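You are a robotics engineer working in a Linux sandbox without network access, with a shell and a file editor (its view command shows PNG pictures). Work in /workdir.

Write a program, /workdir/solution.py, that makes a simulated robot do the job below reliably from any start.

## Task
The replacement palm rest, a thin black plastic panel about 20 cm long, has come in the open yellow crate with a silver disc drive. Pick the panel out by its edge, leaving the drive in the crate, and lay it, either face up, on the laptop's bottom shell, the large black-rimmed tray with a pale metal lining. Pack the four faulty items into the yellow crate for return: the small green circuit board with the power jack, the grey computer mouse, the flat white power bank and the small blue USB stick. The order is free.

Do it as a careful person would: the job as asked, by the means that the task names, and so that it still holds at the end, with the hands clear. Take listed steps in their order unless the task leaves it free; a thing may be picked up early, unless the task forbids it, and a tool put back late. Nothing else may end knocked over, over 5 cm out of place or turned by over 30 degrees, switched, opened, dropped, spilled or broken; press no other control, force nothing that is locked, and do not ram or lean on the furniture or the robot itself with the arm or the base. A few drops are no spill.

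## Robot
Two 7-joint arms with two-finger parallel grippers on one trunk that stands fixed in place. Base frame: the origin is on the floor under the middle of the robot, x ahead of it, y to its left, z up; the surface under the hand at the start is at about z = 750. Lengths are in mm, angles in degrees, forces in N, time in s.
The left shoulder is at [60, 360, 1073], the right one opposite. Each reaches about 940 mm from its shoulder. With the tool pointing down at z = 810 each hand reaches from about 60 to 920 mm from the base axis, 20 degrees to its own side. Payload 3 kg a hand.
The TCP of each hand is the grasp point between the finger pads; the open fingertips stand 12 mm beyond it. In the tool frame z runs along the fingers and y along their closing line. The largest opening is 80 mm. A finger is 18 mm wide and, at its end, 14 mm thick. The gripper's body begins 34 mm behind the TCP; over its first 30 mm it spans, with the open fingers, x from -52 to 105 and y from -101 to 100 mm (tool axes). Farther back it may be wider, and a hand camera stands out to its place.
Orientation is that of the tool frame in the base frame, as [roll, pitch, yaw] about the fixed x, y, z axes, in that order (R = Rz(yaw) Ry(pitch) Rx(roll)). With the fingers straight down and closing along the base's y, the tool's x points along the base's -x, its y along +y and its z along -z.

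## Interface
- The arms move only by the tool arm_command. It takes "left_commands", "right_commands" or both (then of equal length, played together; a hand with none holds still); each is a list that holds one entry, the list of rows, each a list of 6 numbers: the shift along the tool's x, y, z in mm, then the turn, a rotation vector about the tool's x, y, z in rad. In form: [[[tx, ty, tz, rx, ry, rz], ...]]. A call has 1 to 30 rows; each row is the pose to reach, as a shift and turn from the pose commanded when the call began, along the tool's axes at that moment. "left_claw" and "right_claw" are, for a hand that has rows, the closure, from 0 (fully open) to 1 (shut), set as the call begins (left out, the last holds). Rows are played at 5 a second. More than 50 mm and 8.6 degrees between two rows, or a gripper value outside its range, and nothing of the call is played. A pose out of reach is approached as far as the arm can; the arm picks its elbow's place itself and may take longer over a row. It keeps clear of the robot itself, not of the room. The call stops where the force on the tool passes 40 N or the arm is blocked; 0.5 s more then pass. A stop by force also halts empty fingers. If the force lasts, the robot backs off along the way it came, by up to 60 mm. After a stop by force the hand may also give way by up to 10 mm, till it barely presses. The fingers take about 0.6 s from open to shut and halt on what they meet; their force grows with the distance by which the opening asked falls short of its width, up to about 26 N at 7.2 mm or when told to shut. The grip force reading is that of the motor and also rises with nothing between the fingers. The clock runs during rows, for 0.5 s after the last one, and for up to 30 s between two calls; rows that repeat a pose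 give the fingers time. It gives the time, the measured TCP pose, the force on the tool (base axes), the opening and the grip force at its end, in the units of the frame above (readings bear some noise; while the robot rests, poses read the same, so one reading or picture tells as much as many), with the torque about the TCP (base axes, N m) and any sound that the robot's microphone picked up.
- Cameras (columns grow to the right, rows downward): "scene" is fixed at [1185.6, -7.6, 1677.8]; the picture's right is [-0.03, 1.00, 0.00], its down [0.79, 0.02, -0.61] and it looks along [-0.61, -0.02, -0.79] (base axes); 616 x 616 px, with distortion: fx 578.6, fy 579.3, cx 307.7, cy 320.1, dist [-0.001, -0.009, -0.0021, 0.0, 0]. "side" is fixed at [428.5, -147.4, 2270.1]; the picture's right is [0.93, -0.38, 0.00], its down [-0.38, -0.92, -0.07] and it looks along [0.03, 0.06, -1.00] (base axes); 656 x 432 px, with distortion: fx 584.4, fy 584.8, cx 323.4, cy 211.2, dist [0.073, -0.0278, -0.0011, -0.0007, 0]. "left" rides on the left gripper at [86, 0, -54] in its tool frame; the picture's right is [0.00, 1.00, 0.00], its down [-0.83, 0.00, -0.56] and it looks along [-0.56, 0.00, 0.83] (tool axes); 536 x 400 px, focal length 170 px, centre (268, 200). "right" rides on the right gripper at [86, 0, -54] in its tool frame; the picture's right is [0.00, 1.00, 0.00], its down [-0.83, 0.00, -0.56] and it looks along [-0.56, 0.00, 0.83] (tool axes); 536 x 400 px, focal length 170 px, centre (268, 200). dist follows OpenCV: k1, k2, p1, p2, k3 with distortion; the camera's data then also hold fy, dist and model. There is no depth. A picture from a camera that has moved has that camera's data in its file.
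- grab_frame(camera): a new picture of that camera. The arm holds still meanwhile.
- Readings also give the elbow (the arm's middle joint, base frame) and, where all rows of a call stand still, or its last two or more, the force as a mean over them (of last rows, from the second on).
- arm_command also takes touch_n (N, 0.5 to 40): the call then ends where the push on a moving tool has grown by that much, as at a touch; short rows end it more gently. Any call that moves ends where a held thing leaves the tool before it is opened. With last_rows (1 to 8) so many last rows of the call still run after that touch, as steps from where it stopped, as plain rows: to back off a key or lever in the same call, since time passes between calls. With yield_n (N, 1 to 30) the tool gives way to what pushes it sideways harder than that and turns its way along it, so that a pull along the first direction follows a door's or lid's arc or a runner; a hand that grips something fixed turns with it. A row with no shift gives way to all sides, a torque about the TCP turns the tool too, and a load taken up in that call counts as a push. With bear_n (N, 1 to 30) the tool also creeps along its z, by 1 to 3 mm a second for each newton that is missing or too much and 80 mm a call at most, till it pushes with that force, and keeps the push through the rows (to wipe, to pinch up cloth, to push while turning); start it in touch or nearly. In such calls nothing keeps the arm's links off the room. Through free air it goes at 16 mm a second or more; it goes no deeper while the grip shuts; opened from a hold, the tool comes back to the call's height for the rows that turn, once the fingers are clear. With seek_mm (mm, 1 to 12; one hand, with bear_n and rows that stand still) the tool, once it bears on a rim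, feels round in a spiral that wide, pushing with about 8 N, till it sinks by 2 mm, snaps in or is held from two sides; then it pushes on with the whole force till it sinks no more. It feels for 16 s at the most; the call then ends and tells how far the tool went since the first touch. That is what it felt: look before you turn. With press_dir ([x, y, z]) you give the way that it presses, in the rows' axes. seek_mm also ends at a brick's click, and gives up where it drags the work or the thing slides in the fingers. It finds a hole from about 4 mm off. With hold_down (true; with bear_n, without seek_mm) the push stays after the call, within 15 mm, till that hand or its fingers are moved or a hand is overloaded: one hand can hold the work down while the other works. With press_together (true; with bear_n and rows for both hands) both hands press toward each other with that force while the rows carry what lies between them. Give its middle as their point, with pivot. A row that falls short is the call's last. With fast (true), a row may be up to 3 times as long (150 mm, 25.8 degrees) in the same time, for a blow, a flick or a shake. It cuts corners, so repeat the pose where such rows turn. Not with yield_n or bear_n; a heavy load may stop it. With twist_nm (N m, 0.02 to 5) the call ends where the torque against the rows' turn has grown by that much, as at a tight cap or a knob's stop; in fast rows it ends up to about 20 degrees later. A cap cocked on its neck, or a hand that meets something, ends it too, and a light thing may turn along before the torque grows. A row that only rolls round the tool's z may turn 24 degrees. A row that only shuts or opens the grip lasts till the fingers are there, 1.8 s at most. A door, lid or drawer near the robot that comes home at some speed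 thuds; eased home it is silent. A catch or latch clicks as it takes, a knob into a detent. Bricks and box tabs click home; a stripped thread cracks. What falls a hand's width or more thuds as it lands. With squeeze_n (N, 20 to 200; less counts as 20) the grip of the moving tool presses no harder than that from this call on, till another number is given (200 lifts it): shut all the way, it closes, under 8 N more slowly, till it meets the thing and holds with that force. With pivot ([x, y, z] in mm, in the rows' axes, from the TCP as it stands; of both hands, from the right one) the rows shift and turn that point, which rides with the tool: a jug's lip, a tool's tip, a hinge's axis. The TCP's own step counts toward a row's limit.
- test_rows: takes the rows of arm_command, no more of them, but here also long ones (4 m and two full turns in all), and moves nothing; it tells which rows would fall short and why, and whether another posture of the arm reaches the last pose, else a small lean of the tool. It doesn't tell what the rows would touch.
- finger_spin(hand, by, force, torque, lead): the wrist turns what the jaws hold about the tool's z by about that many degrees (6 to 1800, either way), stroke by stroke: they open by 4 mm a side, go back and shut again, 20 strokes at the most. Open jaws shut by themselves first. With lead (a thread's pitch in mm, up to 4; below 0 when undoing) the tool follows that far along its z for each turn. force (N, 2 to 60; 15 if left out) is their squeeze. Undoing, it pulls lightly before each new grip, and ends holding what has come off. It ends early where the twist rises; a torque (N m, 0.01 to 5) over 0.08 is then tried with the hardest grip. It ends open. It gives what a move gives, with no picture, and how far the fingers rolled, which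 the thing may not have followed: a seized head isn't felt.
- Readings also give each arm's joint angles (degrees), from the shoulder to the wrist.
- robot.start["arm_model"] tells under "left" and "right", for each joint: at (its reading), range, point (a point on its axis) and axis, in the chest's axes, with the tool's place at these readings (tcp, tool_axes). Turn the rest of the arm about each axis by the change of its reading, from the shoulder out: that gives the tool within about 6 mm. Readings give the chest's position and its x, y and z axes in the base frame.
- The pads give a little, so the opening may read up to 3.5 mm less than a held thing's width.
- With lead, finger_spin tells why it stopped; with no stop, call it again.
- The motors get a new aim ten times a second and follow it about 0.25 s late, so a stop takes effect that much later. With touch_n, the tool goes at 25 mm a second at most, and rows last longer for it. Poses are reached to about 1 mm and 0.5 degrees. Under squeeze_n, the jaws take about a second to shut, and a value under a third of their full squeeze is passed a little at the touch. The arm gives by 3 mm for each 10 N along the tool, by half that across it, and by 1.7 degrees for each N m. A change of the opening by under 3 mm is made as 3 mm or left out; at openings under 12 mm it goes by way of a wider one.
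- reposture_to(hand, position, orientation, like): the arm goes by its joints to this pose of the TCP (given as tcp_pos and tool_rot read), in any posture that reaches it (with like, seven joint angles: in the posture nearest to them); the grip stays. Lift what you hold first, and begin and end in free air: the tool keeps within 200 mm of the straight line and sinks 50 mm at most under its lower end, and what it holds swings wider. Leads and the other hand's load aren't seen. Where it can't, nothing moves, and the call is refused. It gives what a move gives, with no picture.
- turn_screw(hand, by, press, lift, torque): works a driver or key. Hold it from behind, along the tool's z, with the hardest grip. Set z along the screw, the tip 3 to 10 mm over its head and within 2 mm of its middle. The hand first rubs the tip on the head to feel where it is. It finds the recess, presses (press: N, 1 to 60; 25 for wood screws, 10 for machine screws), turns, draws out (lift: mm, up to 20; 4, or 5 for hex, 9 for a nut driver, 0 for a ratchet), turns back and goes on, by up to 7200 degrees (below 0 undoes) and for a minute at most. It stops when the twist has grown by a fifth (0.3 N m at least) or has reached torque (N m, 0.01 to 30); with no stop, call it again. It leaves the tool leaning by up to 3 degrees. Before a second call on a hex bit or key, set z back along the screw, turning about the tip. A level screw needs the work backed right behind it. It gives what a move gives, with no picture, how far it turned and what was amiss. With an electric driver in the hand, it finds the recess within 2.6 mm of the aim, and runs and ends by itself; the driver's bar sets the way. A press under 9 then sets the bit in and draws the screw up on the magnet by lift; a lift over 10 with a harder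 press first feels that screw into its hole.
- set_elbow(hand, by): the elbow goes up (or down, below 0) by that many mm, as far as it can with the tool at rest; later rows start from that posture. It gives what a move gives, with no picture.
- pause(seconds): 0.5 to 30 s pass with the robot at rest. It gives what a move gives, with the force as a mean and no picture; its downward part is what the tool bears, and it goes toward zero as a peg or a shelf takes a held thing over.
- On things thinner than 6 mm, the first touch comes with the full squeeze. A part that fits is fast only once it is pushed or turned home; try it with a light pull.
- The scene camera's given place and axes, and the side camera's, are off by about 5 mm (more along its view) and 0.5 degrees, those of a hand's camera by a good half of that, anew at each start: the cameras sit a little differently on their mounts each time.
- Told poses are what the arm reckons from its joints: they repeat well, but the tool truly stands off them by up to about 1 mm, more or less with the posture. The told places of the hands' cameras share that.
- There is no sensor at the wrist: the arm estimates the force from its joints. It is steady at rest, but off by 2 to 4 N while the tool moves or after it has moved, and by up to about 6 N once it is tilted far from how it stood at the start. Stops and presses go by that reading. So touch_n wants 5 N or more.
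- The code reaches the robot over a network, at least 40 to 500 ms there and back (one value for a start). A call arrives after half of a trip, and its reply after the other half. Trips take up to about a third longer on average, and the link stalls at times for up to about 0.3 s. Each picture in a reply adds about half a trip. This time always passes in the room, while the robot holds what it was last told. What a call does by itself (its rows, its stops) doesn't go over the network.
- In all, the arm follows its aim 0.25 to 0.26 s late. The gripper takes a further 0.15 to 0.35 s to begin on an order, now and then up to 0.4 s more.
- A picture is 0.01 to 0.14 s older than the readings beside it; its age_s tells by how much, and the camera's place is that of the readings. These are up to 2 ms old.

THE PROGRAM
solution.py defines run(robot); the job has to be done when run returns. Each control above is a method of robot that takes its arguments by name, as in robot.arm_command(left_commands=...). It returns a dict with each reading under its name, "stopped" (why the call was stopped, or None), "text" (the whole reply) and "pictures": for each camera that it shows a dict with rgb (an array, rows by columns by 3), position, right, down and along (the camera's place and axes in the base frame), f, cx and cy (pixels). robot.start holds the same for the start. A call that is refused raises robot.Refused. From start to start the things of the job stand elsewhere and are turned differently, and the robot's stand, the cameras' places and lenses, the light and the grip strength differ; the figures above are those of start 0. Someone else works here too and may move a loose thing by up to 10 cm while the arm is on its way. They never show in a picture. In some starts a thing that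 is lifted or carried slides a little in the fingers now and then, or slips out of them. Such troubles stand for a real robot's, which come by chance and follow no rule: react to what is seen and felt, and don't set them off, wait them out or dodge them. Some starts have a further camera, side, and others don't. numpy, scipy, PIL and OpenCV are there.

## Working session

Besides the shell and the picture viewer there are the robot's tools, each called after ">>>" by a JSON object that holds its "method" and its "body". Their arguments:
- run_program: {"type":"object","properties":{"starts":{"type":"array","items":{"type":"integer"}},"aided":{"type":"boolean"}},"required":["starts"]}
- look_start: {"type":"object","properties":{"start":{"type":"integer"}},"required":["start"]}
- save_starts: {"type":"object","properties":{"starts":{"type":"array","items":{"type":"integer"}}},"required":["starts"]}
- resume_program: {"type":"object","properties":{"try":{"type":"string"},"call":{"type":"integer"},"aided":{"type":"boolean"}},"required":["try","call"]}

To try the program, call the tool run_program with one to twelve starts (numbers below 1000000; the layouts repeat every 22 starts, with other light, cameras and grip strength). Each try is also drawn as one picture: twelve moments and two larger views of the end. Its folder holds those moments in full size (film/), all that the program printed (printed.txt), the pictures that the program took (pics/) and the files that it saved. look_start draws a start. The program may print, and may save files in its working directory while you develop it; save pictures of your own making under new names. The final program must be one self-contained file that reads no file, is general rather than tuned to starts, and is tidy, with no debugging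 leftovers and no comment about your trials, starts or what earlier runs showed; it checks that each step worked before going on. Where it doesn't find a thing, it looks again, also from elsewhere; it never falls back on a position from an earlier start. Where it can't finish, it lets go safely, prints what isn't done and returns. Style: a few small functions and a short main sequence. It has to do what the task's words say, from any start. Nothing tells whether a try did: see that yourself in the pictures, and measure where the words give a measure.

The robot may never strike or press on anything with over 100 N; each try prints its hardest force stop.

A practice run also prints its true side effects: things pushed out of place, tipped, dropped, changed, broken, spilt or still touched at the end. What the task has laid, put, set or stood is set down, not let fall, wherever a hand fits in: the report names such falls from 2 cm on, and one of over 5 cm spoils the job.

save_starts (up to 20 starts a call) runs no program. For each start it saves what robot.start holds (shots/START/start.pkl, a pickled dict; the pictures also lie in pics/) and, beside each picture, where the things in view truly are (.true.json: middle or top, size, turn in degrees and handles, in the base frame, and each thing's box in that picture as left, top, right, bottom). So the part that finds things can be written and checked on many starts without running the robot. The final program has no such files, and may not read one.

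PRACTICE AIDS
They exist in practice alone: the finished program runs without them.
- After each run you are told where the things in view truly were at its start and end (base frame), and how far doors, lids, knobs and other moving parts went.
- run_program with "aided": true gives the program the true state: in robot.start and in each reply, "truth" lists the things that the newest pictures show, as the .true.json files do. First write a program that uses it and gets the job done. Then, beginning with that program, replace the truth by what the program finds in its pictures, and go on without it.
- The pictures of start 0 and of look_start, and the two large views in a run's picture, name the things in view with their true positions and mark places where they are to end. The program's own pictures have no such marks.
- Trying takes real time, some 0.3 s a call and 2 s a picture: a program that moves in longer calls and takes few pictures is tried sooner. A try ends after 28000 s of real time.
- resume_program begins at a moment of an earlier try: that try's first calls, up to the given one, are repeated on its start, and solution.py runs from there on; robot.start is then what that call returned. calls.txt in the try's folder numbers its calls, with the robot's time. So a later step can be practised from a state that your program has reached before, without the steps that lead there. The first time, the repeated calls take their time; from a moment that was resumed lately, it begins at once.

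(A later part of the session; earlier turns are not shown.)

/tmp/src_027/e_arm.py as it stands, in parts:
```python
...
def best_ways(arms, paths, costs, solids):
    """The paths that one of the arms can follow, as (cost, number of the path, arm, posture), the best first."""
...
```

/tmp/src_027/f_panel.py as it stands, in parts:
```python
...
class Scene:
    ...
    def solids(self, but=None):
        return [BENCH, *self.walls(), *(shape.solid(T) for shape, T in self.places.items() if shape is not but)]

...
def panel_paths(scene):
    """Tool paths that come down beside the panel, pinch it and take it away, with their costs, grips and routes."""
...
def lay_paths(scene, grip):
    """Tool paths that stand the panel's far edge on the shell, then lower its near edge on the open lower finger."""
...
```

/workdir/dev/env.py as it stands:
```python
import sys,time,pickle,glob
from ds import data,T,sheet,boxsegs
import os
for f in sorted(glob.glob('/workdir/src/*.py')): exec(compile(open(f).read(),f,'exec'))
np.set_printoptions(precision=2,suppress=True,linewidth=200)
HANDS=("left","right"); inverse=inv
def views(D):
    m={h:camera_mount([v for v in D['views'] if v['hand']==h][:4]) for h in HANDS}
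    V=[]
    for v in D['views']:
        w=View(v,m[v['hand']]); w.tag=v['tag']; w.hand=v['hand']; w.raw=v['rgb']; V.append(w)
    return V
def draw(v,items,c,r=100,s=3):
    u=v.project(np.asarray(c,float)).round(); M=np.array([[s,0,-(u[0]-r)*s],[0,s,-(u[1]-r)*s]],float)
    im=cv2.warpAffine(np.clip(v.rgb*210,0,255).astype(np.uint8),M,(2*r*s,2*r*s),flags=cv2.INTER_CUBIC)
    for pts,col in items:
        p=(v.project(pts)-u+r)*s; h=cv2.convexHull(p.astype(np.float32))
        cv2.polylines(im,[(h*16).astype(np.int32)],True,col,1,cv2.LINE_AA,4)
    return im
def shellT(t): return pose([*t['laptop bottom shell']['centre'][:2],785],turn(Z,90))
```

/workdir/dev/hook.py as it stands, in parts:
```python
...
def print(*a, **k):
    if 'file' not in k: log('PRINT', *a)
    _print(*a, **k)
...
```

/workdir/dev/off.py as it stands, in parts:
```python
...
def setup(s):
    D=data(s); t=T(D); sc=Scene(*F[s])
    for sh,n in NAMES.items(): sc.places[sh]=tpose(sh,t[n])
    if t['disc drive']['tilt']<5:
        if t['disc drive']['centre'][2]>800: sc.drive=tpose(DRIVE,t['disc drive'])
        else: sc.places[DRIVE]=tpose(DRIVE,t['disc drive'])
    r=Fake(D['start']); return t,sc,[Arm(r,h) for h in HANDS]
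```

>>> {"method": "run_program", "body": {"starts": [78,81,82,83,85,86], "aided": true}}

```text
start 78: the program ran to its end; ended at 353 s after 159 calls; force stops 0; side effects: none; picture: runs/028_start78/film.png
truly, at the start (base frame, mm): palm rest middle [414.0, -26.0, 847.0], turned -175.0 degrees; laptop bottom shell middle [781.0, 33.0, 775.0], turned 90.0 degrees; power bank middle [428.0, 360.0, 758.0], turned -136.0 degrees; parts bin middle [425.0, -75.0, 812.0], turned 95.0 degrees; power jack board middle [550.0, 156.0, 757.0], turned 173.0 degrees; computer mouse middle [489.0, -406.0, 769.0], turned -154.0 degrees; usb stick middle [501.0, 229.0, 754.0], turned 141.0 degrees; disc drive middle [414.0, -53.0, 816.0], turned -175.0 degrees; tweezers middle [608.0, 306.0, 754.0], turned 90.0 degrees; tweezers leg middle [602.0, 303.0, 754.0], turned to -0.0 degrees (shut 0.0, open 6.0); disc drive tray middle [410.0, -58.0, 806.0], slid to 0.0 (shut 0.0, open 95.0); steel parts dish middle [680.0, 350.0, 759.0], turned 86.0 degrees
truly, at the end (base frame, mm): palm rest middle [778.0, 49.0, 781.0], turned -180.0 degrees; laptop bottom shell middle [781.0, 33.0, 775.0], turned 90.0 degrees; power bank middle [426.0, -73.0, 783.0], turned -175.0 degrees; parts bin middle [425.0, -73.0, 812.0], turned 95.0 degrees; power jack board middle [479.0, -35.0, 774.0], turned 95.0 degrees; computer mouse middle [426.0, -73.0, 810.0], turned -171.0 degrees; usb stick middle [500.0, -28.0, 758.0], turned 92.0 degrees
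truly, parts that move: tweezers leg turns from 0 (shut) to 6 (open) degrees: -0 at the start, -0 to -0 on the way, -0 at the end; disc drive tray slides from 0 (shut) to 95 (open) mm: 0 at the start, 0 to 6.5 on the way, 6.5 at the end; bit case lid turns from 0 (shut) to 180 (open) degrees: 180 at the start, 180 to 180 on the way, 180 at the end; bench socket switch turns from -14 (shut) to 14 (open) degrees: -14 at the start, -14 to -14 on the way, -14 at the end; fan rotor turns from 0 (shut) to 360 (open) degrees: 0 at the start, 0 to 0 on the way, 0 at the end; hinge leaf turns from 0 (shut) to 175 (open) degrees: -0 at the start, -0 to -0 on the way, -0 at the end; board holder jaw slides from 0 (shut) to 60 (open) mm: -0 at the start, -0 to -0 on the way, -0 at the end
Setback: the USB stick has moved
sim 353 s, real 530 s

start 81: the program ran to its end; ended at 483 s after 183 calls; force stops 0; side effects: none; picture: runs/028_start81/film.png
truly, at the start (base frame, mm): palm rest middle [332.0, -98.0, 832.0], turned 179.0 degrees; laptop bottom shell middle [731.0, -67.0, 775.0], turned 90.0 degrees; power bank middle [334.0, 444.0, 757.0], turned -39.0 degrees; parts bin middle [435.0, -191.0, 812.0], turned 179.0 degrees; power jack board middle [356.0, 270.0, 757.0], turned 132.0 degrees; computer mouse middle [442.0, -394.0, 769.0], turned -55.0 degrees; usb stick middle [478.0, 86.0, 754.0], turned -5.0 degrees; disc drive eject button middle [314.0, -177.0, 821.0], slid to -0.0 (shut 0.0, open 2.0); disc drive middle [309.0, -109.0, 809.0], turned 179.0 degrees; steel parts dish middle [630.0, 250.0, 759.0], turned 86.0 degrees; tweezers leg middle [552.0, 203.0, 754.0], turned to -0.0 degrees (shut 0.0, open 6.0); tweezers middle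 [558.0, 206.0, 754.0], turned 90.0 degrees; disc drive tray middle [307.0, -120.0, 804.0], slid to 0.0 (shut 0.0, open 95.0); soldering iron cord middle [732.0, -327.0, 777.0]; small plastic cup middle [600.0, 430.0, 772.0], turned 90.0 degrees; laptop display middle [746.0, -81.0, 758.0], turned 90.0 degrees
truly, at the end (base frame, mm): palm rest middle [732.0, -82.0, 786.0], turned -90.0 degrees; laptop bottom shell middle [731.0, -67.0, 775.0], turned 90.0 degrees; power bank middle [438.0, -193.0, 772.0], turned -92.0 degrees; parts bin middle [438.0, -190.0, 812.0], turned 178.0 degrees; power jack board middle [475.0, -131.0, 770.0], turned 172.0 degrees; computer mouse middle [430.0, -186.0, 798.0], turned 82.0 degrees; usb stick middle [464.0, -128.0, 758.0], turned 178.0 degrees
truly, parts that move: disc drive eject button slides from 0 (shut) to 2 (open) mm: -0 at the start, -0 to -0 on the way, -0 at the end; tweezers leg turns from 0 (shut) to 6 (open) degrees: -0 at the start, -0 to -0 on the way, -0 at the end; disc drive tray slides from 0 (shut) to 95 (open) mm: 0 at the start, 0 to 0 on the way, 0 at the end; bit case lid turns from 0 (shut) to 180 (open) degrees: 180 at the start, 180 to 180 on the way, 180 at the end; bench socket switch turns from -14 (shut) to 14 (open) degrees: -14 at the start, -14 to -14 on the way, -14 at the end; fan rotor turns from 0 (shut) to 360 (open) degrees: 0 at the start, 0 to 0 on the way, 0 at the end; multimeter dial turns from 0 (shut) to 120 (open) degrees: 0 at the start, 0 to 0 on the way, 0 at the end
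The drive is not seen lying in the crate; it is left where it is.
sim 483 s, real 599 s

start 82: the program ran to its end; ended at 605 s after 232 calls; force stops 0; side effects: none; picture: runs/028_start82/film.png
truly, at the start (base frame, mm): palm rest middle [395.0, -44.0, 832.0], turned -167.0 degrees; laptop bottom shell middle [781.0, -17.0, 775.0], turned 90.0 degrees; power bank middle [360.0, 326.0, 758.0], turned 168.0 degrees; parts bin middle [490.0, 7.0, 812.0], turned 13.0 degrees; power jack board middle [339.0, 133.0, 757.0], turned 98.0 degrees; computer mouse middle [543.0, -450.0, 769.0], turned -105.0 degrees; usb stick middle [464.0, 383.0, 754.0], turned 28.0 degrees; soldering iron cord middle [782.0, -277.0, 777.0]; soldering iron plug middle [665.0, -470.0, 807.0], turned 90.0 degrees; tweezers leg middle [602.0, 253.0, 754.0], turned to -0.0 degrees (shut 0.0, open 6.0); tweezers middle [608.0, 256.0, 754.0], turned 90.0 degrees; steel parts dish middle [680.0, 300.0, 759.0], turned 86.0 degrees; disc drive middle [359.0, -56.0, 804.0], turned -167.0 degrees; small plastic cup middle [650.0, 480.0, 772.0], turned 90.0 degrees; disc drive tray middle [359.0, -67.0, 800.0], slid to 0.0 (shut 0.0, open 95.0); display hinge rail middle [841.0, -215.0, 754.0], turned 177.0 degrees
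truly, at the end (base frame, mm): palm rest middle [781.0, -29.0, 786.0], turned -89.0 degrees; laptop bottom shell middle [781.0, -17.0, 775.0], turned 90.0 degrees; power bank middle [495.0, 10.0, 772.0], turned 103.0 degrees; parts bin middle [495.0, 9.0, 812.0], turned 13.0 degrees; power jack board middle [472.0, -58.0, 767.0], turned 12.0 degrees; computer mouse middle [490.0, 10.0, 800.0], turned -73.0 degrees; usb stick middle [501.0, -65.0, 758.0], turned -11.0 degrees
truly, parts that move: tweezers leg turns from 0 (shut) to 6 (open) degrees: -0 at the start, -0 to -0 on the way, -0 at the end; disc drive tray slides from 0 (shut) to 95 (open) mm: 0 at the start, 0 to 0 on the way, 0 at the end; bit case lid turns from 0 (shut) to 180 (open) degrees: 180 at the start, 180 to 180 on the way, 180 at the end; bench socket switch turns from -14 (shut) to 14 (open) degrees: -14 at the start, -14 to -14 on the way, -14 at the end; fan rotor turns from 0 (shut) to 360 (open) degrees: 0 at the start, 0 to 0 on the way, 0 at the end; multimeter dial turns from 0 (shut) to 120 (open) degrees: 0 at the start, 0 to 0 on the way, 0 at the end; disc drive eject button slides from 0 (shut) to 2 (open) mm: -0 at the start, -0 to -0 on the way, -0 at the end
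The drive is not seen lying in the crate; it is left where it is.
Setback: the right arm was stopped: stopped in row 10 (right hand): the held thing left the tool; the commanded pose is now the measured one
Setback: the right arm was stopped: stopped in row 5 (right hand): the held thing left the tool; the commanded pose is now the measured one
Setback: the right arm was stopped: stopped in row 11 (right hand): the held thing left the tool; the commanded pose is now the measured one
sim 604 s, real 722 s

start 83: the program ran to its end; ended at 675 s after 287 calls; force stops 0; side effects: none; picture: runs/028_start83/film.png
truly, at the start (base frame, mm): palm rest middle [360.0, -100.0, 881.0], turned -180.0 degrees; laptop bottom shell middle [731.0, -67.0, 775.0], turned 90.0 degrees; power bank middle [421.0, 464.0, 757.0], turned 20.0 degrees; parts bin middle [381.0, -57.0, 812.0], turned 26.0 degrees; power jack board middle [416.0, 149.0, 757.0], turned 172.0 degrees; computer mouse middle [357.0, -383.0, 769.0], turned -110.0 degrees; usb stick middle [323.0, 130.0, 754.0], turned 40.0 degrees; disc drive middle [356.0, -108.0, 890.0], turned -173.0 degrees; disc drive tray middle [352.0, -119.0, 889.0], slid to 0.0 (shut 0.0, open 95.0); tweezers leg middle [552.0, 203.0, 754.0], turned to -0.0 degrees (shut 0.0, open 6.0); tweezers middle [558.0, 206.0, 754.0], turned 90.0 degrees; steel parts dish middle [630.0, 250.0, 759.0], turned 86.0 degrees; small plastic cup middle [600.0, 430.0, 772.0], turned 90.0 degrees
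truly, at the end (base frame, mm): palm rest middle [732.0, -64.0, 782.0], turned -91.0 degrees; laptop bottom shell middle [731.0, -67.0, 775.0], turned 90.0 degrees; power bank middle [371.0, -60.0, 782.0], turned -65.0 degrees; parts bin middle [372.0, -62.0, 812.0], turned 25.0 degrees; power jack board middle [364.0, -127.0, 783.0], turned 24.0 degrees; computer mouse middle [373.0, -60.0, 809.0], turned -60.0 degrees; usb stick middle [375.0, -125.0, 771.0], turned 25.0 degrees
truly, parts that move: disc drive tray slides from 0 (shut) to 95 (open) mm: 0 at the start, 0 to 0 on the way, 0 at the end; tweezers leg turns from 0 (shut) to 6 (open) degrees: -0 at the start, -0 to -0 on the way, -0 at the end; multimeter dial turns from 0 (shut) to 120 (open) degrees: 0 at the start, 0 to 0 on the way, 0 at the end; bit case lid turns from 0 (shut) to 180 (open) degrees: 180 at the start, 180 to 180 on the way, 180 at the end; bench socket switch turns from -14 (shut) to 14 (open) degrees: -14 at the start, -14 to -14 on the way, -14 at the end; fan rotor turns from 0 (shut) to 360 (open) degrees: 0 at the start, 0 to 0 on the way, 0 at the end
Setback: the panel is not seen lying well on the shell
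Setback: the left arm was stopped: stopped in row 5 (left hand): the held thing left the tool; the commanded pose is now the measured one
Setback: the left arm was stopped: stopped in row 18 (left hand): the held thing left the tool; the commanded pose is now the measured one
Setback: the left arm was stopped: stopped in row 6 (left hand): the held thing left the tool; the commanded pose is now the measured one
Setback: the left arm was stopped: stopped in row 8 (left hand): the held thing left the tool; the commanded pose is now the measured one
Setback: the left arm was stopped: stopped in row 4 (left hand): the held thing left the tool; the commanded pose is now the measured one
sim 675 s, real 852 s

start 85: the program ran to its end; ended at 1868 s after 866 calls; force stops 0; side effects: palm rest was dropped, not set down; mouse was dropped, not set down; palm rest was let fall 11 cm into its place; computer mouse was let fall 5 cm into its place; picture: runs/028_start85/film.png
truly, at the start (base frame, mm): palm rest middle [499.0, -14.0, 834.0], turned 171.0 degrees; laptop bottom shell middle [881.0, 33.0, 775.0], turned 90.0 degrees; power bank middle [552.0, 419.0, 758.0], turned 74.0 degrees; parts bin middle [597.0, -26.0, 812.0], turned -9.0 degrees; power jack board middle [471.0, 266.0, 757.0], turned -43.0 degrees; computer mouse middle [580.0, -432.0, 769.0], turned 68.0 degrees; usb stick middle [608.0, 219.0, 754.0], turned -31.0 degrees; disc drive middle [477.0, -29.0, 811.0], turned 171.0 degrees; disc drive tray middle [475.0, -39.0, 806.0], slid to 0.0 (shut 0.0, open 95.0); tweezers leg middle [702.0, 303.0, 754.0], turned to -0.0 degrees (shut 0.0, open 6.0); tweezers middle [708.0, 306.0, 754.0], turned 90.0 degrees; soldering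 iron plug middle [765.0, -420.0, 807.0], turned 90.0 degrees; steel parts dish middle [780.0, 350.0, 759.0], turned 86.0 degrees
truly, at the end (base frame, mm): palm rest middle [581.0, -27.0, 820.0], turned -9.0 degrees; laptop bottom shell middle [881.0, 33.0, 775.0], turned 90.0 degrees; power bank middle [605.0, -59.0, 831.0], turned -99.0 degrees; parts bin middle [599.0, -27.0, 812.0], turned -9.0 degrees; power jack board middle [626.0, -84.0, 794.0], turned 162.0 degrees; computer mouse middle [578.0, -357.0, 769.0], turned 104.0 degrees; usb stick middle [630.0, -100.0, 777.0], turned -15.0 degrees
truly, parts that move: disc drive tray slides from 0 (shut) to 95 (open) mm: 0 at the start, 0 to 0 on the way, 0 at the end; tweezers leg turns from 0 (shut) to 6 (open) degrees: -0 at the start, -0 to -0 on the way, -0 at the end; fan rotor turns from 0 (shut) to 360 (open) degrees: 0 at the start, 0 to 0 on the way, 0 at the end; bit case lid turns from 0 (shut) to 180 (open) degrees: 180 at the start, 180 to 180 on the way, 180 at the end; bench socket switch turns from -14 (shut) to 14 (open) degrees: -14 at the start, -14 to -14 on the way, -14 at the end; disc drive eject button slides from 0 (shut) to 2 (open) mm: -0 at the start, -0 to -0 on the way, -0 at the end; multimeter dial turns from 0 (shut) to 120 (open) degrees: 0 at the start, 0 to 0 on the way, 0 at the end; board holder jaw slides from 0 (shut) to 60 (open) mm: -0 at the start, -0 to -0 on the way, -0 at the end
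Setback: no arm can get there
Setback: no arm can get there
Setback: no arm can get there
Setback: no arm can get there
Setback: no arm can get there
Setback: no arm can get there
Setback: no arm can get there
Not done: laying the panel on the shell.
The drive is not seen lying in the crate; it is left where it is.
Setback: the USB stick is not seen in the crate
Setback: the USB stick is not seen in the crate
Setback: the USB stick is not seen in the crate
Setback: the USB stick is not seen in the crate
Setback: the USB stick is not seen in the crate
Setback: the USB stick is not seen in the crate
Setback: the USB stick is not seen in the crate
Not done: packing the USB stick.
Setback: the crate has moved
Setback: the mouse caught on the way into the crate
Setback: the mouse caught on the way into the crate
Setback: the mouse caught on the way into the crate
Setback: the fingers came down on something beside the mouse
Setback: the mouse caught on the way into the crate
Setback: the mouse caught on the way into the crate
Setback: the right arm was stopped: stopped in row 11 (right hand): the held thing left the tool; the commanded pose is now the measured one
Setback: the right arm was stopped: stopped in row 5 (right hand): the held thing left the tool; the commanded pose is now the measured one
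Setback: the right arm was stopped: stopped in row 4 (right hand): the held thing left the tool; the commanded pose is now the measured one
Setback: the right arm was stopped: stopped in row 5 (right hand): the held thing left the tool; the commanded pose is now the measured one
Setback: the mouse caught on the way into the crate
Not done: packing the mouse.
sim 1868 s, real 2446 s

start 86: the program ran to its end; ended at 489 s after 200 calls; force stops 0; side effects: none; picture: runs/028_start86/film.png
truly, at the start (base frame, mm): palm rest middle [410.0, -50.0, 881.0], turned -180.0 degrees; laptop bottom shell middle [781.0, -17.0, 775.0], turned 90.0 degrees; power bank middle [407.0, 338.0, 758.0], turned 48.0 degrees; parts bin middle [405.0, -120.0, 812.0], turned 2.0 degrees; power jack board middle [439.0, 217.0, 757.0], turned 50.0 degrees; computer mouse middle [506.0, -390.0, 769.0], turned 7.0 degrees; usb stick middle [517.0, 44.0, 754.0], turned 135.0 degrees; soldering iron plug middle [665.0, -470.0, 807.0], turned 90.0 degrees; soldering iron cord middle [782.0, -277.0, 777.0]; disc drive tray middle [402.0, -69.0, 889.0], slid to 0.0 (shut 0.0, open 95.0); disc drive middle [406.0, -58.0, 890.0], turned -173.0 degrees; tweezers leg middle [602.0, 253.0, 754.0], turned to -0.0 degrees (shut 0.0, open 6.0); tweezers middle [608.0, 256.0, 754.0], turned 90.0 degrees; bench socket switch middle [665.0, -548.0, 789.0], turned to -14.0 degrees (shut -14.0, open 14.0); steel parts dish middle [680.0, 300.0, 759.0], turned 86.0 degrees
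truly, at the end (base frame, mm): palm rest middle [798.0, -32.0, 786.0], turned -88.0 degrees; laptop bottom shell middle [781.0, -17.0, 775.0], turned 90.0 degrees; power bank middle [400.0, -121.0, 782.0], turned -89.0 degrees; parts bin middle [400.0, -121.0, 812.0], turned 1.0 degrees; power jack board middle [369.0, -184.0, 783.0], turned -3.0 degrees; computer mouse middle [395.0, -121.0, 809.0], turned 88.0 degrees; usb stick middle [368.0, -180.0, 771.0], turned -157.0 degrees
truly, parts that move: disc drive tray slides from 0 (shut) to 95 (open) mm: 0 at the start, 0 to 0 on the way, 0 at the end; tweezers leg turns from 0 (shut) to 6 (open) degrees: -0 at the start, -0 to -0 on the way, -0 at the end; bench socket switch turns from -14 (shut) to 14 (open) degrees: -14 at the start, -14 to -14 on the way, -14 at the end; bit case lid turns from 0 (shut) to 180 (open) degrees: 180 at the start, 180 to 180 on the way, 180 at the end; fan rotor turns from 0 (shut) to 360 (open) degrees: 0 at the start, 0 to 0 on the way, 0 at the end; multimeter dial turns from 0 (shut) to 120 (open) degrees: 0 at the start, 0 to 0 on the way, 0 at the end
Setback: the crate has moved
Setback: the fingers came down on something beside the power bank
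sim 489 s, real 626 s
```

```bash
cd /workdir; dev/lg 028_start85 | sed -n '/find_panel/,$p' | head -60
```

```text
 61.9 103 #34 find_panel (([501.7, -14.6, 833.3, 0.8, -68.8, -9.8]), (33.6), ([499, -14, 834], 171, 67))
 61.9 103 #34 best_ways (25, 24, ((0.4), 0, 'left', False))
 68.8 109 #35 arm l 10 [ 442.8 17.2 1015.2] [180. -2. 151.] w 80.0 F [0.8, -0.7, 0.5] q [ 9 -1 33 128 1 55 12] 
 68.8 110 #36 best_ways (25, 24, ((0.6), 0, 'right', False))
 71.3 113 #37 arm l 7 [ 443.8 17.8 1240.4] [180. -2. 151.] w 80.0 F [0.5, -1, 0.3] q [ 9 -8 30 101 4 88 10] 
 75.5 117 #38 arm l 17 [ 329. 569.6 1238.1] [-180. -0. -180.] w 80.0 F [-0.1, -1.3, -0.5] q [-13 -41 -17 129 -11 90 -26] 
 79.9 121 #39 arm r 18 [ 435.4 -27.9 1012.3] [-180. -2. -169.] w 80.0 F [1.5, -0.1, 0.8] q [ -9 -4 50 130 5 55 27] 
 79.9 128 #40 find_panel (([501.6, -14.6, 833.3, 0.5, -68.7, -9.5]), (38.0), ([499, -14, 834], 171, 67))
 79.9 129 #40 find_shape ('drive', ([486.8, -30.4, 809. , -9.5]), 0.51, ([477, -29, 811], 171, 67), 'pic', 14)
 79.9 129 #40 PRINT Setback: no arm can get there
 79.9 129 #40 best_ways (25, 24, ((0.7), 0.5, 'right', False))
 85.0 134 #41 arm r 2 [ 436.3 -28.2 1074.9] [-180. -2. -169.] w 80.0 F [0.8, -0.6, 1.2] q [ -8 -10 47 125 9 64 24] 
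 86.5 136 #42 arm r 4 [ 543.4 -16.4 1074.4] [-180. -10. 170.] w 80.0 F [1.7, -1.4, 0.4] q [-10 17 48 101 -6 74 50] 
 86.5 137 #43 best_ways (25, 21, ((0.8), 0.5, 'right', False))
 87.7 138 #44 arm r 1 [ 544.3 -16.6 1081.1] [180. -10. 170.] w 80.0 F [1.5, -2.2, -0.1] q [-10 17 48 100 -5 75 49] 
 90.2 141 #45 arm r 9 [ 599.1 -26.5 1081.1] [ 180. -24. -130.] w 80.0 F [1.6, -0.9, 2.7] q [ 6 41 46 66 -29 108 -3] 
 90.2 142 #46 best_ways (25, 24, ((2.6), 0.5, 'right', False))
 93.0 145 #47 arm r 8 [ 606.8 -131.3 1078.5] [-180. -0. -85.] w 80.0 F [-0.6, -0.7, -0.3] q [-41 19 70 107 -20 67 -59] 
 93.0 146 #48 best_ways (25, 24, ((1.0), 0.5, 'left', False))
 95.1 148 #49 arm r 5 [ 607.1 -131.4 1240.5] [-180. -0. -85.] w 80.0 F [0.8, -0.9, 1.5] q [-39 16 72 85 -16 90 -62] 
 98.8 151 #50 arm r 15 [ 329.4 -570.2 1240.1] [ 180. 0. -180.] w 80.0 F [0.4, 0.3, 1.6] q [-72 -43 22 129 15 92 -55] 
 103.3 156 #51 arm l 19 [ 544.3 -35.9 1071.5] [ 180. -10. -170.] w 80.0 F [2.1, 0.1, 0.5] q [12 20 29 94 -2 76 51] 
 103.3 157 #52 best_ways (25, 20, ((1.3), 0.5, 'left', False))
 104.5 158 #53 arm l 1 [ 544.5 -35.4 1081.5] [ 180. -10. -170.] w 80.0 F [1.1, -0.7, 0.1] q [12 19 29 93 -2 77 51] 
 107.0 162 #54 arm l 9 [ 599.3 -27.7 1080.8] [-180. -24. 130.] w 80.0 F [0.2, 0, 0] q [ 22 46 30 50 -23 112 -6] 
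 107.0 163 #55 best_ways (25, 24, ((1.0), 0.5, 'left', False))
 109.7 165 #56 arm l 8 [ 607. 77.1 1079. ] [-180. -0. 85.] w 80.0 F [1.4, -1.3, -0.9] q [-13 16 45 102 -12 67 -60] 
 109.7 166 #57 find_crate (([598.4, -26.9, 750. , 0. , 0. , -9.2]), (32.9), ([597, -26, 812], -9, 0))
 109.7 169 #57 find_panel (([501.8, -14.7, 833.4, 0.8, -68.8, -9.9]), (33.3), ([499, -14, 834], 171, 67))
 109.7 169 #57 best_ways (25, 24, ((0.9), 0.5, 'left', False))
 115.8 175 #58 arm l 10 [ 443.3 16.2 1014.9] [180. -2. 151.] w 80.0 F [1, -0.8, 0.1] q [ -5 -1 47 128 2 55 12] 
 115.8 176 #59 best_ways (25, 24, ((7.1), 0.5, 'right', False))
 118.3 179 #60 arm l 7 [ 444. 17.4 1241. ] [-180. -2. 151.] w 80.0 F [1.6, -1.3, -0.3] q [ -8 -10 45 101 7 88 7] 
 122.4 184 #61 arm l 17 [ 327.8 569.1 1239.1] [-180. -0. -180.] w 80.0 F [1.2, -1, -0.5] q [-24 -39 -9 130 -6 90 -31] 
 127.4 190 #62 arm r 18 [ 434.4 -27.8 1013.8] [-180. -2. -169.] w 80.0 F [-0.9, 0, 0.2] q [-54 -63 79 126 61 85 -12] 
 127.4 194 #63 find_panel (([501.7, -14.6, 833.4, 0.7, -68.7, -9.7]), (38.1), ([499, -14, 834], 171, 67))
 127.4 194 #63 find_shape ('drive', ([486.9, -30.4, 809.1, -9.7]), 0.61, ([477, -29, 811], 171, 67), 'pic', 22)
 127.4 194 #63 PRINT Setback: no arm can get there
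 127.4 194 #63 best_ways (25, 24, ((7.7), 0.5, 'right', False))
 132.8 199 #64 arm r 2 [ 434.9 -26.4 1074.3] [-180. -2. -169.] w 80.0 F [-0.7, -1.5, 0.3] q [-54 -61 73 121 56 91 -10] 
 134.3 201 #65 arm r 4 [ 544. -17.6 1073.7] [-180. -10. 170.] w 80.0 F [1.7, -1.8, 0.7] q [-83 -56 87 96 58 99 10] 
 134.3 202 #66 best_ways (25, 21, ((11.3), 0.5, 'right', True))
 136.0 203 #67 arm r 3 [ 544. -18.2 1151.4] [-180. -10. 170.] w 80.0 F [-0.1, -0.8, 0.1] q [-85 -52 83 88 54 107 13] 
 139.9 207 #68 rep r 0 [ 581.6 -37.6 1150.9] [ 180. -24. -130.] w 80.0 F [1.9, -0.8, 3.5] q [ 13 32 32 63 -20 113 -9] like [ 10. 38. 38. 67. -25. 106. -6.] 
 141.1 209 #69 arm r 3 [ 598.6 -25.5 1081.9] [ 180. -24. -130.] w 80.0 F [2.2, -1.9, 3.7] q [ 14 36 31 67 -21 105 -8] 
 141.1 209 #70 best_ways (25, 24, ((0.9), 0.5, 'right', False))
 143.8 212 #71 arm r 8 [ 608.1 -131.5 1077.4] [180. -0. -85.] w 80.0 F [-0.5, -1.2, 1] q [-13 10 38 108 -7 65 -68] 
 143.8 213 #72 best_ways (25, 24, ((1.1), 0.5, 'left', False))
 145.8 216 #73 arm r 5 [ 607.4 -132.2 1240.3] [-180. -0. -85.] w 80.0 F [-0.2, -0.9, -1.6] q [-12 8 38 85 -5 88 -69] 
 149.8 220 #74 arm r 15 [ 330.3 -569.1 1240. ] [180. 0. 180.] w 80.0 F [-1.3, 0, 1.3] q [-45 -38 5 129 3 89 -41] 
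 155.0 226 #75 arm l 19 [ 544.2 -35.3 1071.6] [ 180. -10. -170.] w 80.0 F [1.6, -0.8, -0.8] q [ 0 24 45 93 -9 76 55] 
 155.0 226 #76 best_ways (25, 20, ((1.9), 0.5, 'left', False))
 156.3 227 #77 arm l 1 [ 543.2 -35.4 1081.9] [ 180. -10. -170.] w 80.0 F [1.4, -1.5, -1] q [ 0 23 45 92 -8 78 55] 
 158.7 229 #78 arm l 9 [ 599.1 -27.3 1081.2] [180. -24. 130.] w 80.0 F [1.5, 0.5, -0.7] q [ 18 49 41 49 -31 114 -2] 
 158.7 230 #79 best_ways (25, 24, ((1.4), 0.5, 'left', False))
 162.2 234 #80 arm l 8 [ 608.9 76.6 1077.7] [180. 0. 85.] w 80.0 F [1.4, -1.8, -0.4] q [-29 24 65 101 -23 69 -53] 
 162.2 236 #81 find_crate (([598.2, -26.7, 750. , 0. , 0. , -9.1]), (32.6), ([597, -26, 812], -9, 0))
 162.2 238 #81 find_panel (([501.6, -14.5, 833.5, 0.8, -68.8, -9.8]), (34.0), ([499, -14, 834], 171, 67))
 162.2 238 #81 best_ways (25, 24, ((3.5), 0.5, 'left', False))
 168.4 243 #82 arm l 10 [ 442.9 17.4 1014.6] [180. -2. 151.] w 80.0 F [2.9, 0, 0.4] q [-26 -3 68 128 4 55 11] 
```

View /workdir/runs/028_start85/film.png

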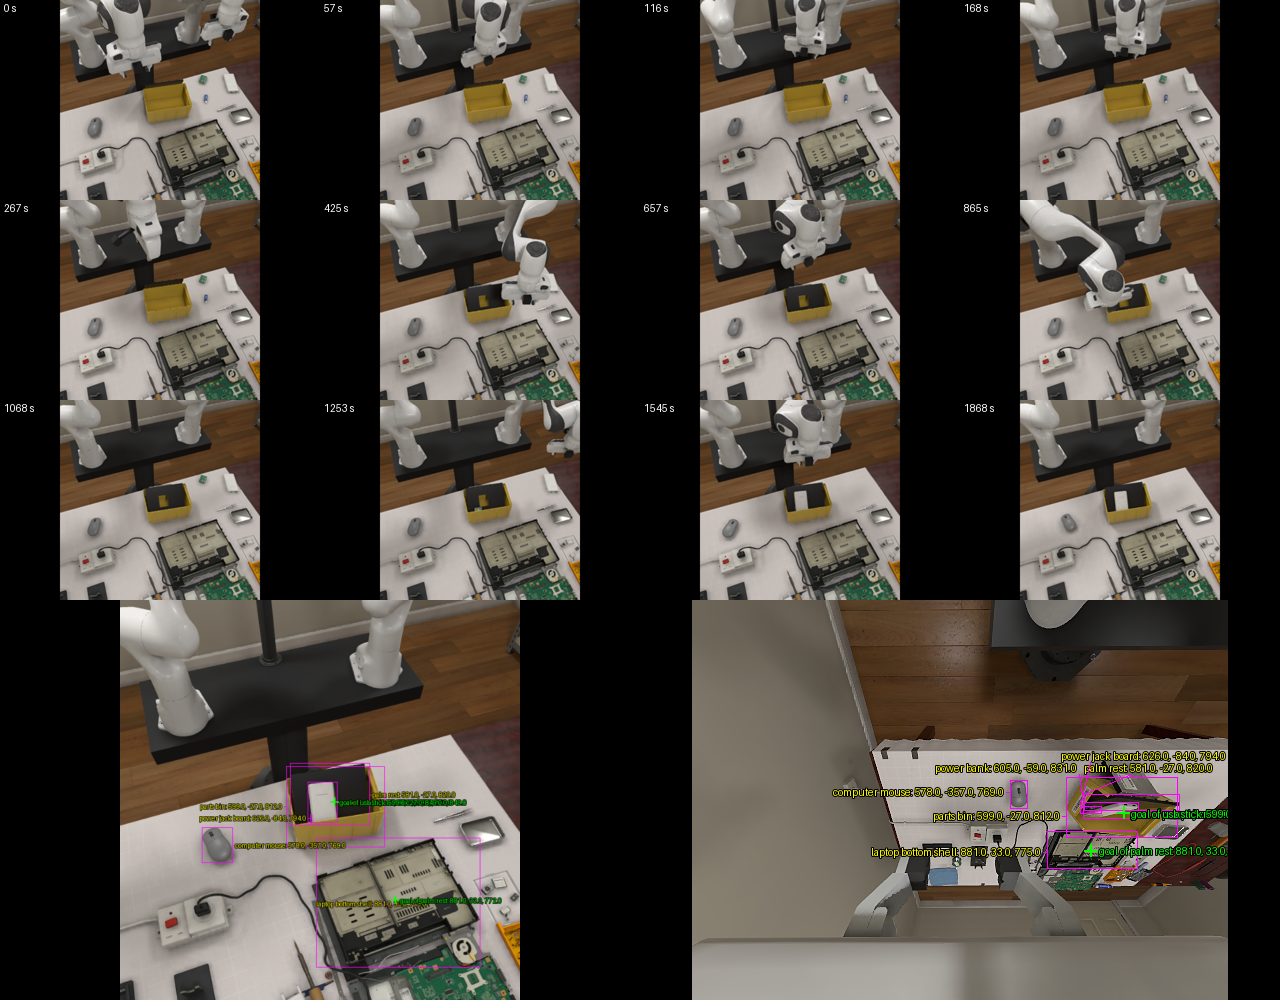

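```bash
cd /workdir; sed 's/np.float64//g; s/array//g; s/  */ /g' runs/028_start85/log.txt | awk '$1>170 && $1<400' | grep -v -e 'best_ways (25' -e grab_frame -e 'drive tray' | cut -c1-200 | awk '/PRINT|find_|best_ways|truth|INHAND|take_/ || ($1>255 && $1<330)' | head -70
```

```text
 179.5 260 #87 find_panel (([501.3, -14.6, 833.3, 0.5, -68.6, -9.6]), (37.6), ([499.0, -14.0, 834.0], 171.0, 67))
 179.5 260 #87 find_shape ('drive', ([484.5, -31. , 804.4, -9.6]), 0.63, ([477.0, -29.0, 811.0], 171.0, 67), 'pic', 30)
 179.5 260 #87 best_ways (1, 0, [])
 179.5 260 #87 PRINT Setback: no arm can get there
 212.7 305 #105 find_crate (([598.3, -27. , 750. , 0. , 0. , -9.1]), (31.0), ([597.0, -26.0, 812.0], -9.0, 0))
 212.7 307 #105 find_panel (([501.9, -14.8, 833.3, 0.8, -68.9, -9.7]), (33.1), ([499.0, -14.0, 834.0], 171.0, 67))
 230.5 327 #112 find_panel (([501.5, -14.6, 833.3, 0.5, -68.6, -9.5]), (37.9), ([499.0, -14.0, 834.0], 171.0, 67))
 230.5 328 #112 find_shape ('drive', ([486.7, -30.4, 809.1, -9.5]), 0.62, ([477.0, -29.0, 811.0], 171.0, 67), 'pic', 38)
 230.5 328 #112 best_ways (1, 1, ((29.2), 0.5, 'right', False))
 246.6 343 #118 truth moved palm rest [499.0, -14.0, 834.0] -> [504.0, -15.0, 837.0] 171.0 73
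 246.6 343 #118 truth moved disc drive [477.0, -29.0, 811.0] -> [485.0, -30.0, 813.0] 171.0 73
 257.7 353 #122 rep r 0 [ 544. -17.3 1144. ] [-180. -10. 170.] w 79.8 F [0.9, 0.7, 0.5] q [11 12 25 93 2 84 45] like [ 8. 13. 28. 101. 1. 74. 45.] 
 258.8 354 #123 arm r 2 [ 544.4 -17.2 1075.2] [-180. -10. 170.] w 79.8 F [1.3, -1.7, 0.6] q [ 11 13 25 101 2 74 44] 
 260.0 355 #125 arm r 1 [ 544.4 -17.2 1080.9] [-180. -10. 170.] w 79.8 F [-0.4, -0.9, 0.5] q [ 11 13 25 100 2 75 44] 
 262.7 357 #126 arm r 9 [ 598.9 -27.3 1081.9] [ 180. -24. -130.] w 79.8 F [1.6, -0.7, 2.1] q [ 16 35 27 67 -19 104 -9] 
 265.3 360 #128 arm r 8 [ 607.4 -130.1 1078. ] [-180. -0. -85.] w 79.8 F [0.2, -0.3, 1.1] q [ -8 9 33 108 -6 64 -68] 
 267.4 362 #130 arm r 5 [ 607. -130.8 1240. ] [-180. -0. -85.] w 79.8 F [0.8, -1.1, 0.0] q [ -7 8 32 85 -4 88 -69] 
 271.1 366 #131 arm r 15 [ 330.3 -570.5 1238.8] [-180. 0. 180.] w 79.8 F [1.0, 0.3, 1.2] q [-41 -39 2 130 2 88 -39] 
 276.3 372 #132 arm l 19 [ 544. -36.2 1077.5] [-180. -10. -170.] w 80.0 F [0.6, -0.8, -0.7] q [-10 28 57 93 -15 77 60] 
 278.4 375 #134 arm l 1 [ 543.5 -37.2 1080.3] [-180. -10. -170.] w 80.0 F [2.6, 0.1, -1.1] q [-10 28 57 93 -15 78 60] 
 280.8 378 #135 arm l 9 [ 598.8 -27.3 1080.9] [-180. -24. 130.] w 80.0 F [-0.6, -1.2, -0.1] q [ 14 52 51 49 -38 116 0] 
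 283.6 382 #137 arm l 8 [ 607.1 76.5 1078.7] [180. -0. 85.] w 80.0 F [1.3, -1.0, -0.3] q [-37 36 80 100 -37 75 -44] 
 283.6 385 #138 find_crate (([598.3, -26.8, 750. , 0. , 0. , -9. ]), (32.1), ([597.0, -26.0, 812.0], -9.0, 0))
 283.6 387 #138 find_panel (([507.1, -15.5, 835.8, 1.2, -74.3, -10.2]), (33.1), ([504.0, -15.0, 837.0], 171.0, 73))
 290.2 393 #139 arm l 10 [ 448.8 15.9 1017.2] [180. -2. 151.] w 80.0 F [0.4, -1.1, 0.2] q [-48 14 92 126 -16 57 24] 
 293.1 397 #141 arm l 9 [ 449.1 16.4 1310.1] [-180. -2. 151.] w 80.0 F [1.2, 0.7, -0.5] q [-56 13 107 86 -12 100 22] 
 297.0 401 #142 rep l 0 [ 329.8 570.6 1310. ] [180. -0. 180.] w 80.0 F [1.1, -1.3, -1.2] q [-38 -35 0 117 0 98 -38] like [-32. -38. -4. 129. -2. 89. -35.] 
 298.2 403 #143 arm l 3 [ 330.2 569.7 1239.8] [-180. 0. -180.] w 80.0 F [0.7, -1.5, -0.1] q [-38 -38 0 130 0 89 -38] 
 302.7 407 #144 arm r 18 [ 438.5 -26.4 1017.9] [-180. -2. -169.] w 79.8 F [-0.5, -0.2, 0.4] q [-42 -18 80 129 22 58 14] 
 302.7 411 #145 find_panel (([507. , -15.5, 836. , 0.6, -74.2, -9.7]), (38.0), ([504.0, -15.0, 837.0], 171.0, 73))
 302.7 411 #145 find_shape ('drive', ([497.2, -32.1, 820.3, -9.7]), 0.63, ([485.0, -30.0, 813.0], 171.0, 73), 'pic', 46)
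 302.7 412 #145 best_ways (329, 46, ((1.8), 0.3, 'left', False))
 309.2 417 #146 arm r 7 [ 437.4 -27.1 1241. ] [ 180. -2. -169.] w 79.8 F [0.6, -1.5, 0.5] q [-34 -23 61 102 20 91 14] 
 313.1 420 #147 arm r 16 [ 329.1 -570.1 1238.8] [ 180. -0. -180.] w 79.8 F [1.1, -2.1, 1.8] q [-38 -38 0 130 0 89 -38] 
 317.6 425 #148 arm l 19 [ 540.1 -21. 1119.9] [-164. -0. 81.] w 80.0 F [0.8, -1.1, -0.1] q [ 6 24 38 82 -6 92 -55] 
 319.9 427 #149 arm l 6 [ 539.9 -21.2 1119.3] [-164. -0. 81.] w 32.2 F [1.3, 0.5, -1.1] q [ 6 24 38 82 -6 92 -55] 
 321.6 429 #150 arm l 5 [540.8 -22. 970.6] [-164. 0. 81.] w 32.2 F [1.2, -0.7, 0.5] q [ 5 30 37 97 -10 72 -55] 
 324.7 432 #151 arm l 9 [530. -20. 910.1] [-164. 0. 81.] w 32.2 F [1.2, 0.1, -0.7] q [ 6 33 36 102 -12 65 -54] 
 327.0 435 #152 arm l 6 [530. -20.1 910.8] [-164. -0. 81.] w 8.8 F [0.1, -0.4, 2.0] q [ 6 33 35 101 -12 66 -53] 
 327.0 435 #152 INHAND palm rest [ 0.7 -3.3 77.7] tilt 73
 330.9 441 #153 truth moved disc drive [486.0, -30.0, 813.0] -> [492.0, -31.0, 811.0] 171.0 67
 330.9 441 #153 take_panel (([77.5, 0. ]), ([-1., 0.]))
 330.9 441 #153 best_ways (48, 0, [])
 330.9 441 #153 PRINT Setback: no arm can get there
 338.8 450 #157 truth moved palm rest [552.0, -21.0, 961.0] -> [589.0, -28.0, 818.0] -9.0 136
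 345.9 458 #161 find_flat_panel (([970., -22., 750., 48.]), 0.07, ([589.0, -28.0, 818.0], -9.0, 136), 'pic', 47)
 349.3 462 #164 find_flat_panel (([480., -50., 779., 153.]), 0.01, ([589.0, -28.0, 818.0], -9.0, 136), 'pic', 48)
 386.9 504 #183 find_crate (([600.8, -27.5, 750. , 0. , 0. , -8.7]), (34.3), ([600.0, -27.0, 812.0], -9.0, 0))
 386.9 506 #183 find_panel (([ 590.7, -28.7, 818.6, -179.4, -45.3, 170.4]), (43.7), ([589.0, -28.0, 818.0], -9.0, 136))
```

```bash
cd /workdir/dev; cat off.py t12.py; ls ../shots | head -50 | tr '\n' ' '
```

```text
from env import *
F=pickle.load(open('/workdir/dev/fits.pkl','rb'))
NAMES={STICK:'usb stick',BOARD:'power jack board',BANK:'power bank',MOUSE:'computer mouse',SHELL:'laptop bottom shell'}
def tpose(sh,o): return shift(*o['centre'][:2],o['foot_top_z'][0] if sh is DRIVE else 750)@spin(Z,o['yaw']+(90. if sh in(BANK,MOUSE) else 0.))
class Fake:
    def __init__(s,start): s.start=start
def setup(s):
    D=data(s); t=T(D); sc=Scene(*F[s])
    for sh,n in NAMES.items(): sc.places[sh]=tpose(sh,t[n])
    if t['disc drive']['tilt']<5:
        if t['disc drive']['centre'][2]>800: sc.drive=tpose(DRIVE,t['disc drive'])
        else: sc.places[DRIVE]=tpose(DRIVE,t['disc drive'])
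    r=Fake(D['start']); return t,sc,[Arm(r,h) for h in HANDS]
from off import *
for s in (map(int,sys.argv[1:]) if sys.argv[1:] else range(44,66)):
    t,sc,arms=setup(s); t0=time.time(); paths,costs,plans=panel_paths(sc); t1=time.time()
    W=best_ways(arms,paths,costs,sc.solids())
    o='%2d n%3d best %.1f ways %3d t %.1f %.1f'%(s%22,len(paths),min(costs,default=-1),len(W),t1-t0,time.time()-t1)
    if W:
        c,n,arm,q=W[0]; g,keys,room=plans[n]; e=(keys[-1]@EDGES[:4])[:,2,3].argmin()
        plug=np.array(t['soldering iron plug']['centre']); pl=[block(plug-[30,30,60],plug+[30,30,65])]
        o+=' | sw %.0f'%abs(offset(keys[-3]@EDGES[e],keys[2]@EDGES[e])[1]); o+=' %.1f/%.1f %s edge %d lift %d room %.0f grip %s %s cam %d plug %.0f q %s'%(c,costs[n],arm.name,e,keys[1][2,3]-keys[0][2,3],room,g[:2,3].round(),g[:2,2].round(1),np.sign(g[2,1]),clearance(paths[n],hand(32),pl).min(),None if q is None else q.round())
    print(o,flush=True)
0 1 10 11 12 13 14 15 16 17 18 19 2 20 21 22 23 24 25 26 27 28 29 3 30 31 32 33 34 35 36 37 38 39 4 5 6 7 8 9 
```

```bash
cd /workdir/dev; cat > t24.py <<'E'
from off import *
for s in (map(int,sys.argv[1:]) if sys.argv[1:] else range(44,66)):
    t,sc,arms=setup(s); paths,costs,plans=panel_paths(sc)
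    W=best_ways(arms,paths,costs,sc.solids())
    o='%2d n%3d ways %3d'%(s%22,len(paths),len(W))
    for c,n,arm,q in W[:3]:
        g=plans[n][0]; lp,lc=lay_paths(sc,g)
        L=best_ways([arm],lp,lc,sc.solids())
        o+=' | %.1f %s g%s%s free %d lay %d %s'%(c,arm.name[0],g[:2,3].round(),g[:2,2].round(1),np.isfinite(lc).sum(),len(L),L and '%.0f/%.0f'%(L[0][0],lc[L[0][1]]))
    print(o,flush=True)
E
python t24.py 44 46 48 50 52 54 56 58 60 62 64 > /tmp/a & python t24.py 45 47 49 51 53 55 57 59 61 63 65 >/tmp/b; wait; cat /tmp/a /tmp/b | sort -n
```

```text
 0 n1126 ways   8 | 24.4 r g[ 45. -90.][-0.3  0.9] free 38 lay 2 23/15 | 25.8 r g[ 30. -90.][-0.3  0.9] free 36 lay 2 36/9 | 29.3 r g[ 15. -90.][-0.3  0.9] free 36 lay 6 31/3
 1 n142 ways  16 | 8.7 r g[ -0. -90.][-0.3  0.9] free 44 lay 4 7/3 | 10.2 r g[ 15. -90.][-0.2  1. ] free 42 lay 6 5/2 | 11.1 r g[ -0. -90.][-0.2  1. ] free 44 lay 8 5/2
 2 n2747 ways  91 | 17.1 l g[30. 90.][-0.5 -0.9] free 44 lay 1 15/8 | 21.8 l g[60. 90.][-0.3 -0.9] free 44 lay 2 20/13 | 22.5 l g[45. 90.][-0.3 -0.9] free 44 lay 2 18/11
 3 n3093 ways  26 | 31.0 l g[78. 90.][-0.6 -0.8] free 40 lay 0 [] | 32.1 l g[78. 75.][-0.9 -0.5] free 36 lay 4 17/3 | 32.4 l g[78. 90.][-0.9 -0.3] free 40 lay 3 9/3
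 4 n2066 ways  54 | 37.9 l g[ 0. 90.][-0. -1.] free 36 lay 5 2/0 | 38.5 l g[15. 90.][-0. -1.] free 36 lay 4 3/0 | 38.9 l g[-30.  90.][-0.2 -1. ] free 36 lay 5 4/2
 5 n3016 ways  23 | 21.1 l g[78. 75.][-1.  0.] free 38 lay 11 4/3 | 25.4 l g[75. 90.][ 0.2 -1. ] free 44 lay 8 6/2 | 26.1 l g[ 0. 90.][-0.2 -1. ] free 48 lay 8 5/2
 6 n1355 ways   9 | 17.4 r g[ 30. -90.][-0.2  1. ] free 36 lay 5 16/3 | 17.6 r g[ 45. -90.][-0.3  0.9] free 38 lay 2 19/13 | 17.8 r g[ 45. -90.][-0.2  1. ] free 38 lay 7 18/3
 7 n3431 ways  44 | 18.4 r g[78. 75.][-1.  0.] free 40 lay 10 5/3 | 18.5 l g[78. 75.][-1.  0.] free 40 lay 12 6/3 | 36.3 r g[60. 90.][-0. -1.] free 48 lay 12 2/0
 8 n3514 ways  29 | 17.8 l g[15. 90.][-0.3 -0.9] free 48 lay 5 8/2 | 17.9 l g[15. 90.][-0.2 -1. ] free 48 lay 8 5/2 | 18.2 l g[30. 90.][-0.2 -1. ] free 46 lay 8 6/2
 9 n3830 ways  26 | 25.9 l g[78. 45.][-0.9 -0.5] free 36 lay 6 24/3 | 26.4 l g[78. 60.][-0.9 -0.5] free 36 lay 6 25/3 | 26.7 l g[78. 30.][-0.9 -0.5] free 36 lay 8 25/3
10 n390 ways  29 | 1.2 l g[78.  0.][-1.  0.] free 28 lay 6 17/9 | 1.6 r g[78.  0.][-1.  0.] free 28 lay 6 15/3 | 2.1 l g[ 78. -15.][-1.  0.] free 28 lay 4 23/3
11 n254 ways  37 | 1.9 r g[ 0. 90.][-0. -1.] free 40 lay 6 2/0 | 2.8 r g[15. 90.][-0. -1.] free 42 lay 7 2/0 | 2.8 r g[-15.  90.][-0. -1.] free 42 lay 7 2/0
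12 n294 ways  42 | 1.5 r g[ 0. 90.][-0. -1.] free 48 lay 9 4/0 | 2.4 r g[15. 90.][-0. -1.] free 48 lay 9 5/0 | 2.4 r g[-15.  90.][-0. -1.] free 48 lay 9 4/0
13 n2098 ways   9 | 17.6 r g[ 30. -90.][-0.3  0.9] free 40 lay 3 12/6 | 20.5 r g[ 45. -90.][-0.2  1. ] free 40 lay 5 6/2 | 21.5 r g[ 30. -90.][-0.2  1. ] free 40 lay 5 6/2
14 n1518 ways  21 | 17.7 l g[30. 90.][-0.5 -0.9] free 42 lay 2 26/18 | 17.8 l g[45. 90.][-0.5 -0.9] free 40 lay 0 [] | 21.8 l g[45. 90.][-0.3 -0.9] free 40 lay 0 []
15 n284 ways  32 | 2.5 l g[78.  0.][-1.  0.] free 32 lay 9 6/3 | 2.6 r g[78.  0.][-1.  0.] free 32 lay 8 5/3 | 3.3 l g[ 78. -15.][-1.  0.] free 30 lay 8 6/3
16 n178 ways  30 | 1.4 l g[78.  0.][-1.  0.] free 28 lay 7 7/3 | 1.7 r g[78.  0.][-1.  0.] free 28 lay 7 6/3 | 2.3 l g[ 78. -15.][-1.  0.] free 28 lay 7 8/3
17 n1601 ways  15 | 32.6 r g[ 78. -90.][-0.8  0.6] free 23 lay 5 14/9 | 33.7 r g[ 78. -90.][-1.   0.2] free 40 lay 8 5/3 | 35.7 r g[ 78. -90.][-0.9  0.5] free 36 lay 8 14/9
18 n601 ways  11 | 44.1 r g[-75. -90.][-0.3  0.9] free 38 lay 9 6/3 | 47.7 r g[-75. -90.][-0.3  0.9] free 38 lay 9 6/3 | 51.9 r g[-75. -90.][-0.3  0.9] free 38 lay 9 6/3
19 n300 ways  27 | 1.5 r g[78.  0.][-1.  0.] free 28 lay 0 [] | 1.7 l g[78.  0.][-1.  0.] free 28 lay 0 [] | 2.4 r g[78. 15.][-1.  0.] free 28 lay 0 []
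20 n3093 ways   5 | 23.8 l g[78. 75.][-0.9 -0.3] free 36 lay 7 15/3 | 27.3 l g[78. 75.][-1.  -0.2] free 40 lay 8 8/3 | 39.3 l g[78. 90.][-1.  -0.2] free 40 lay 8 8/3
21 n2929 ways  33 | 9.2 r g[ 0. 90.][ 0.2 -1. ] free 36 lay 5 4/2 | 10.2 r g[15. 90.][ 0.2 -1. ] free 37 lay 5 4/2 | 10.2 r g[ 0. 90.][-0. -1.] free 36 lay 5 2/0
```

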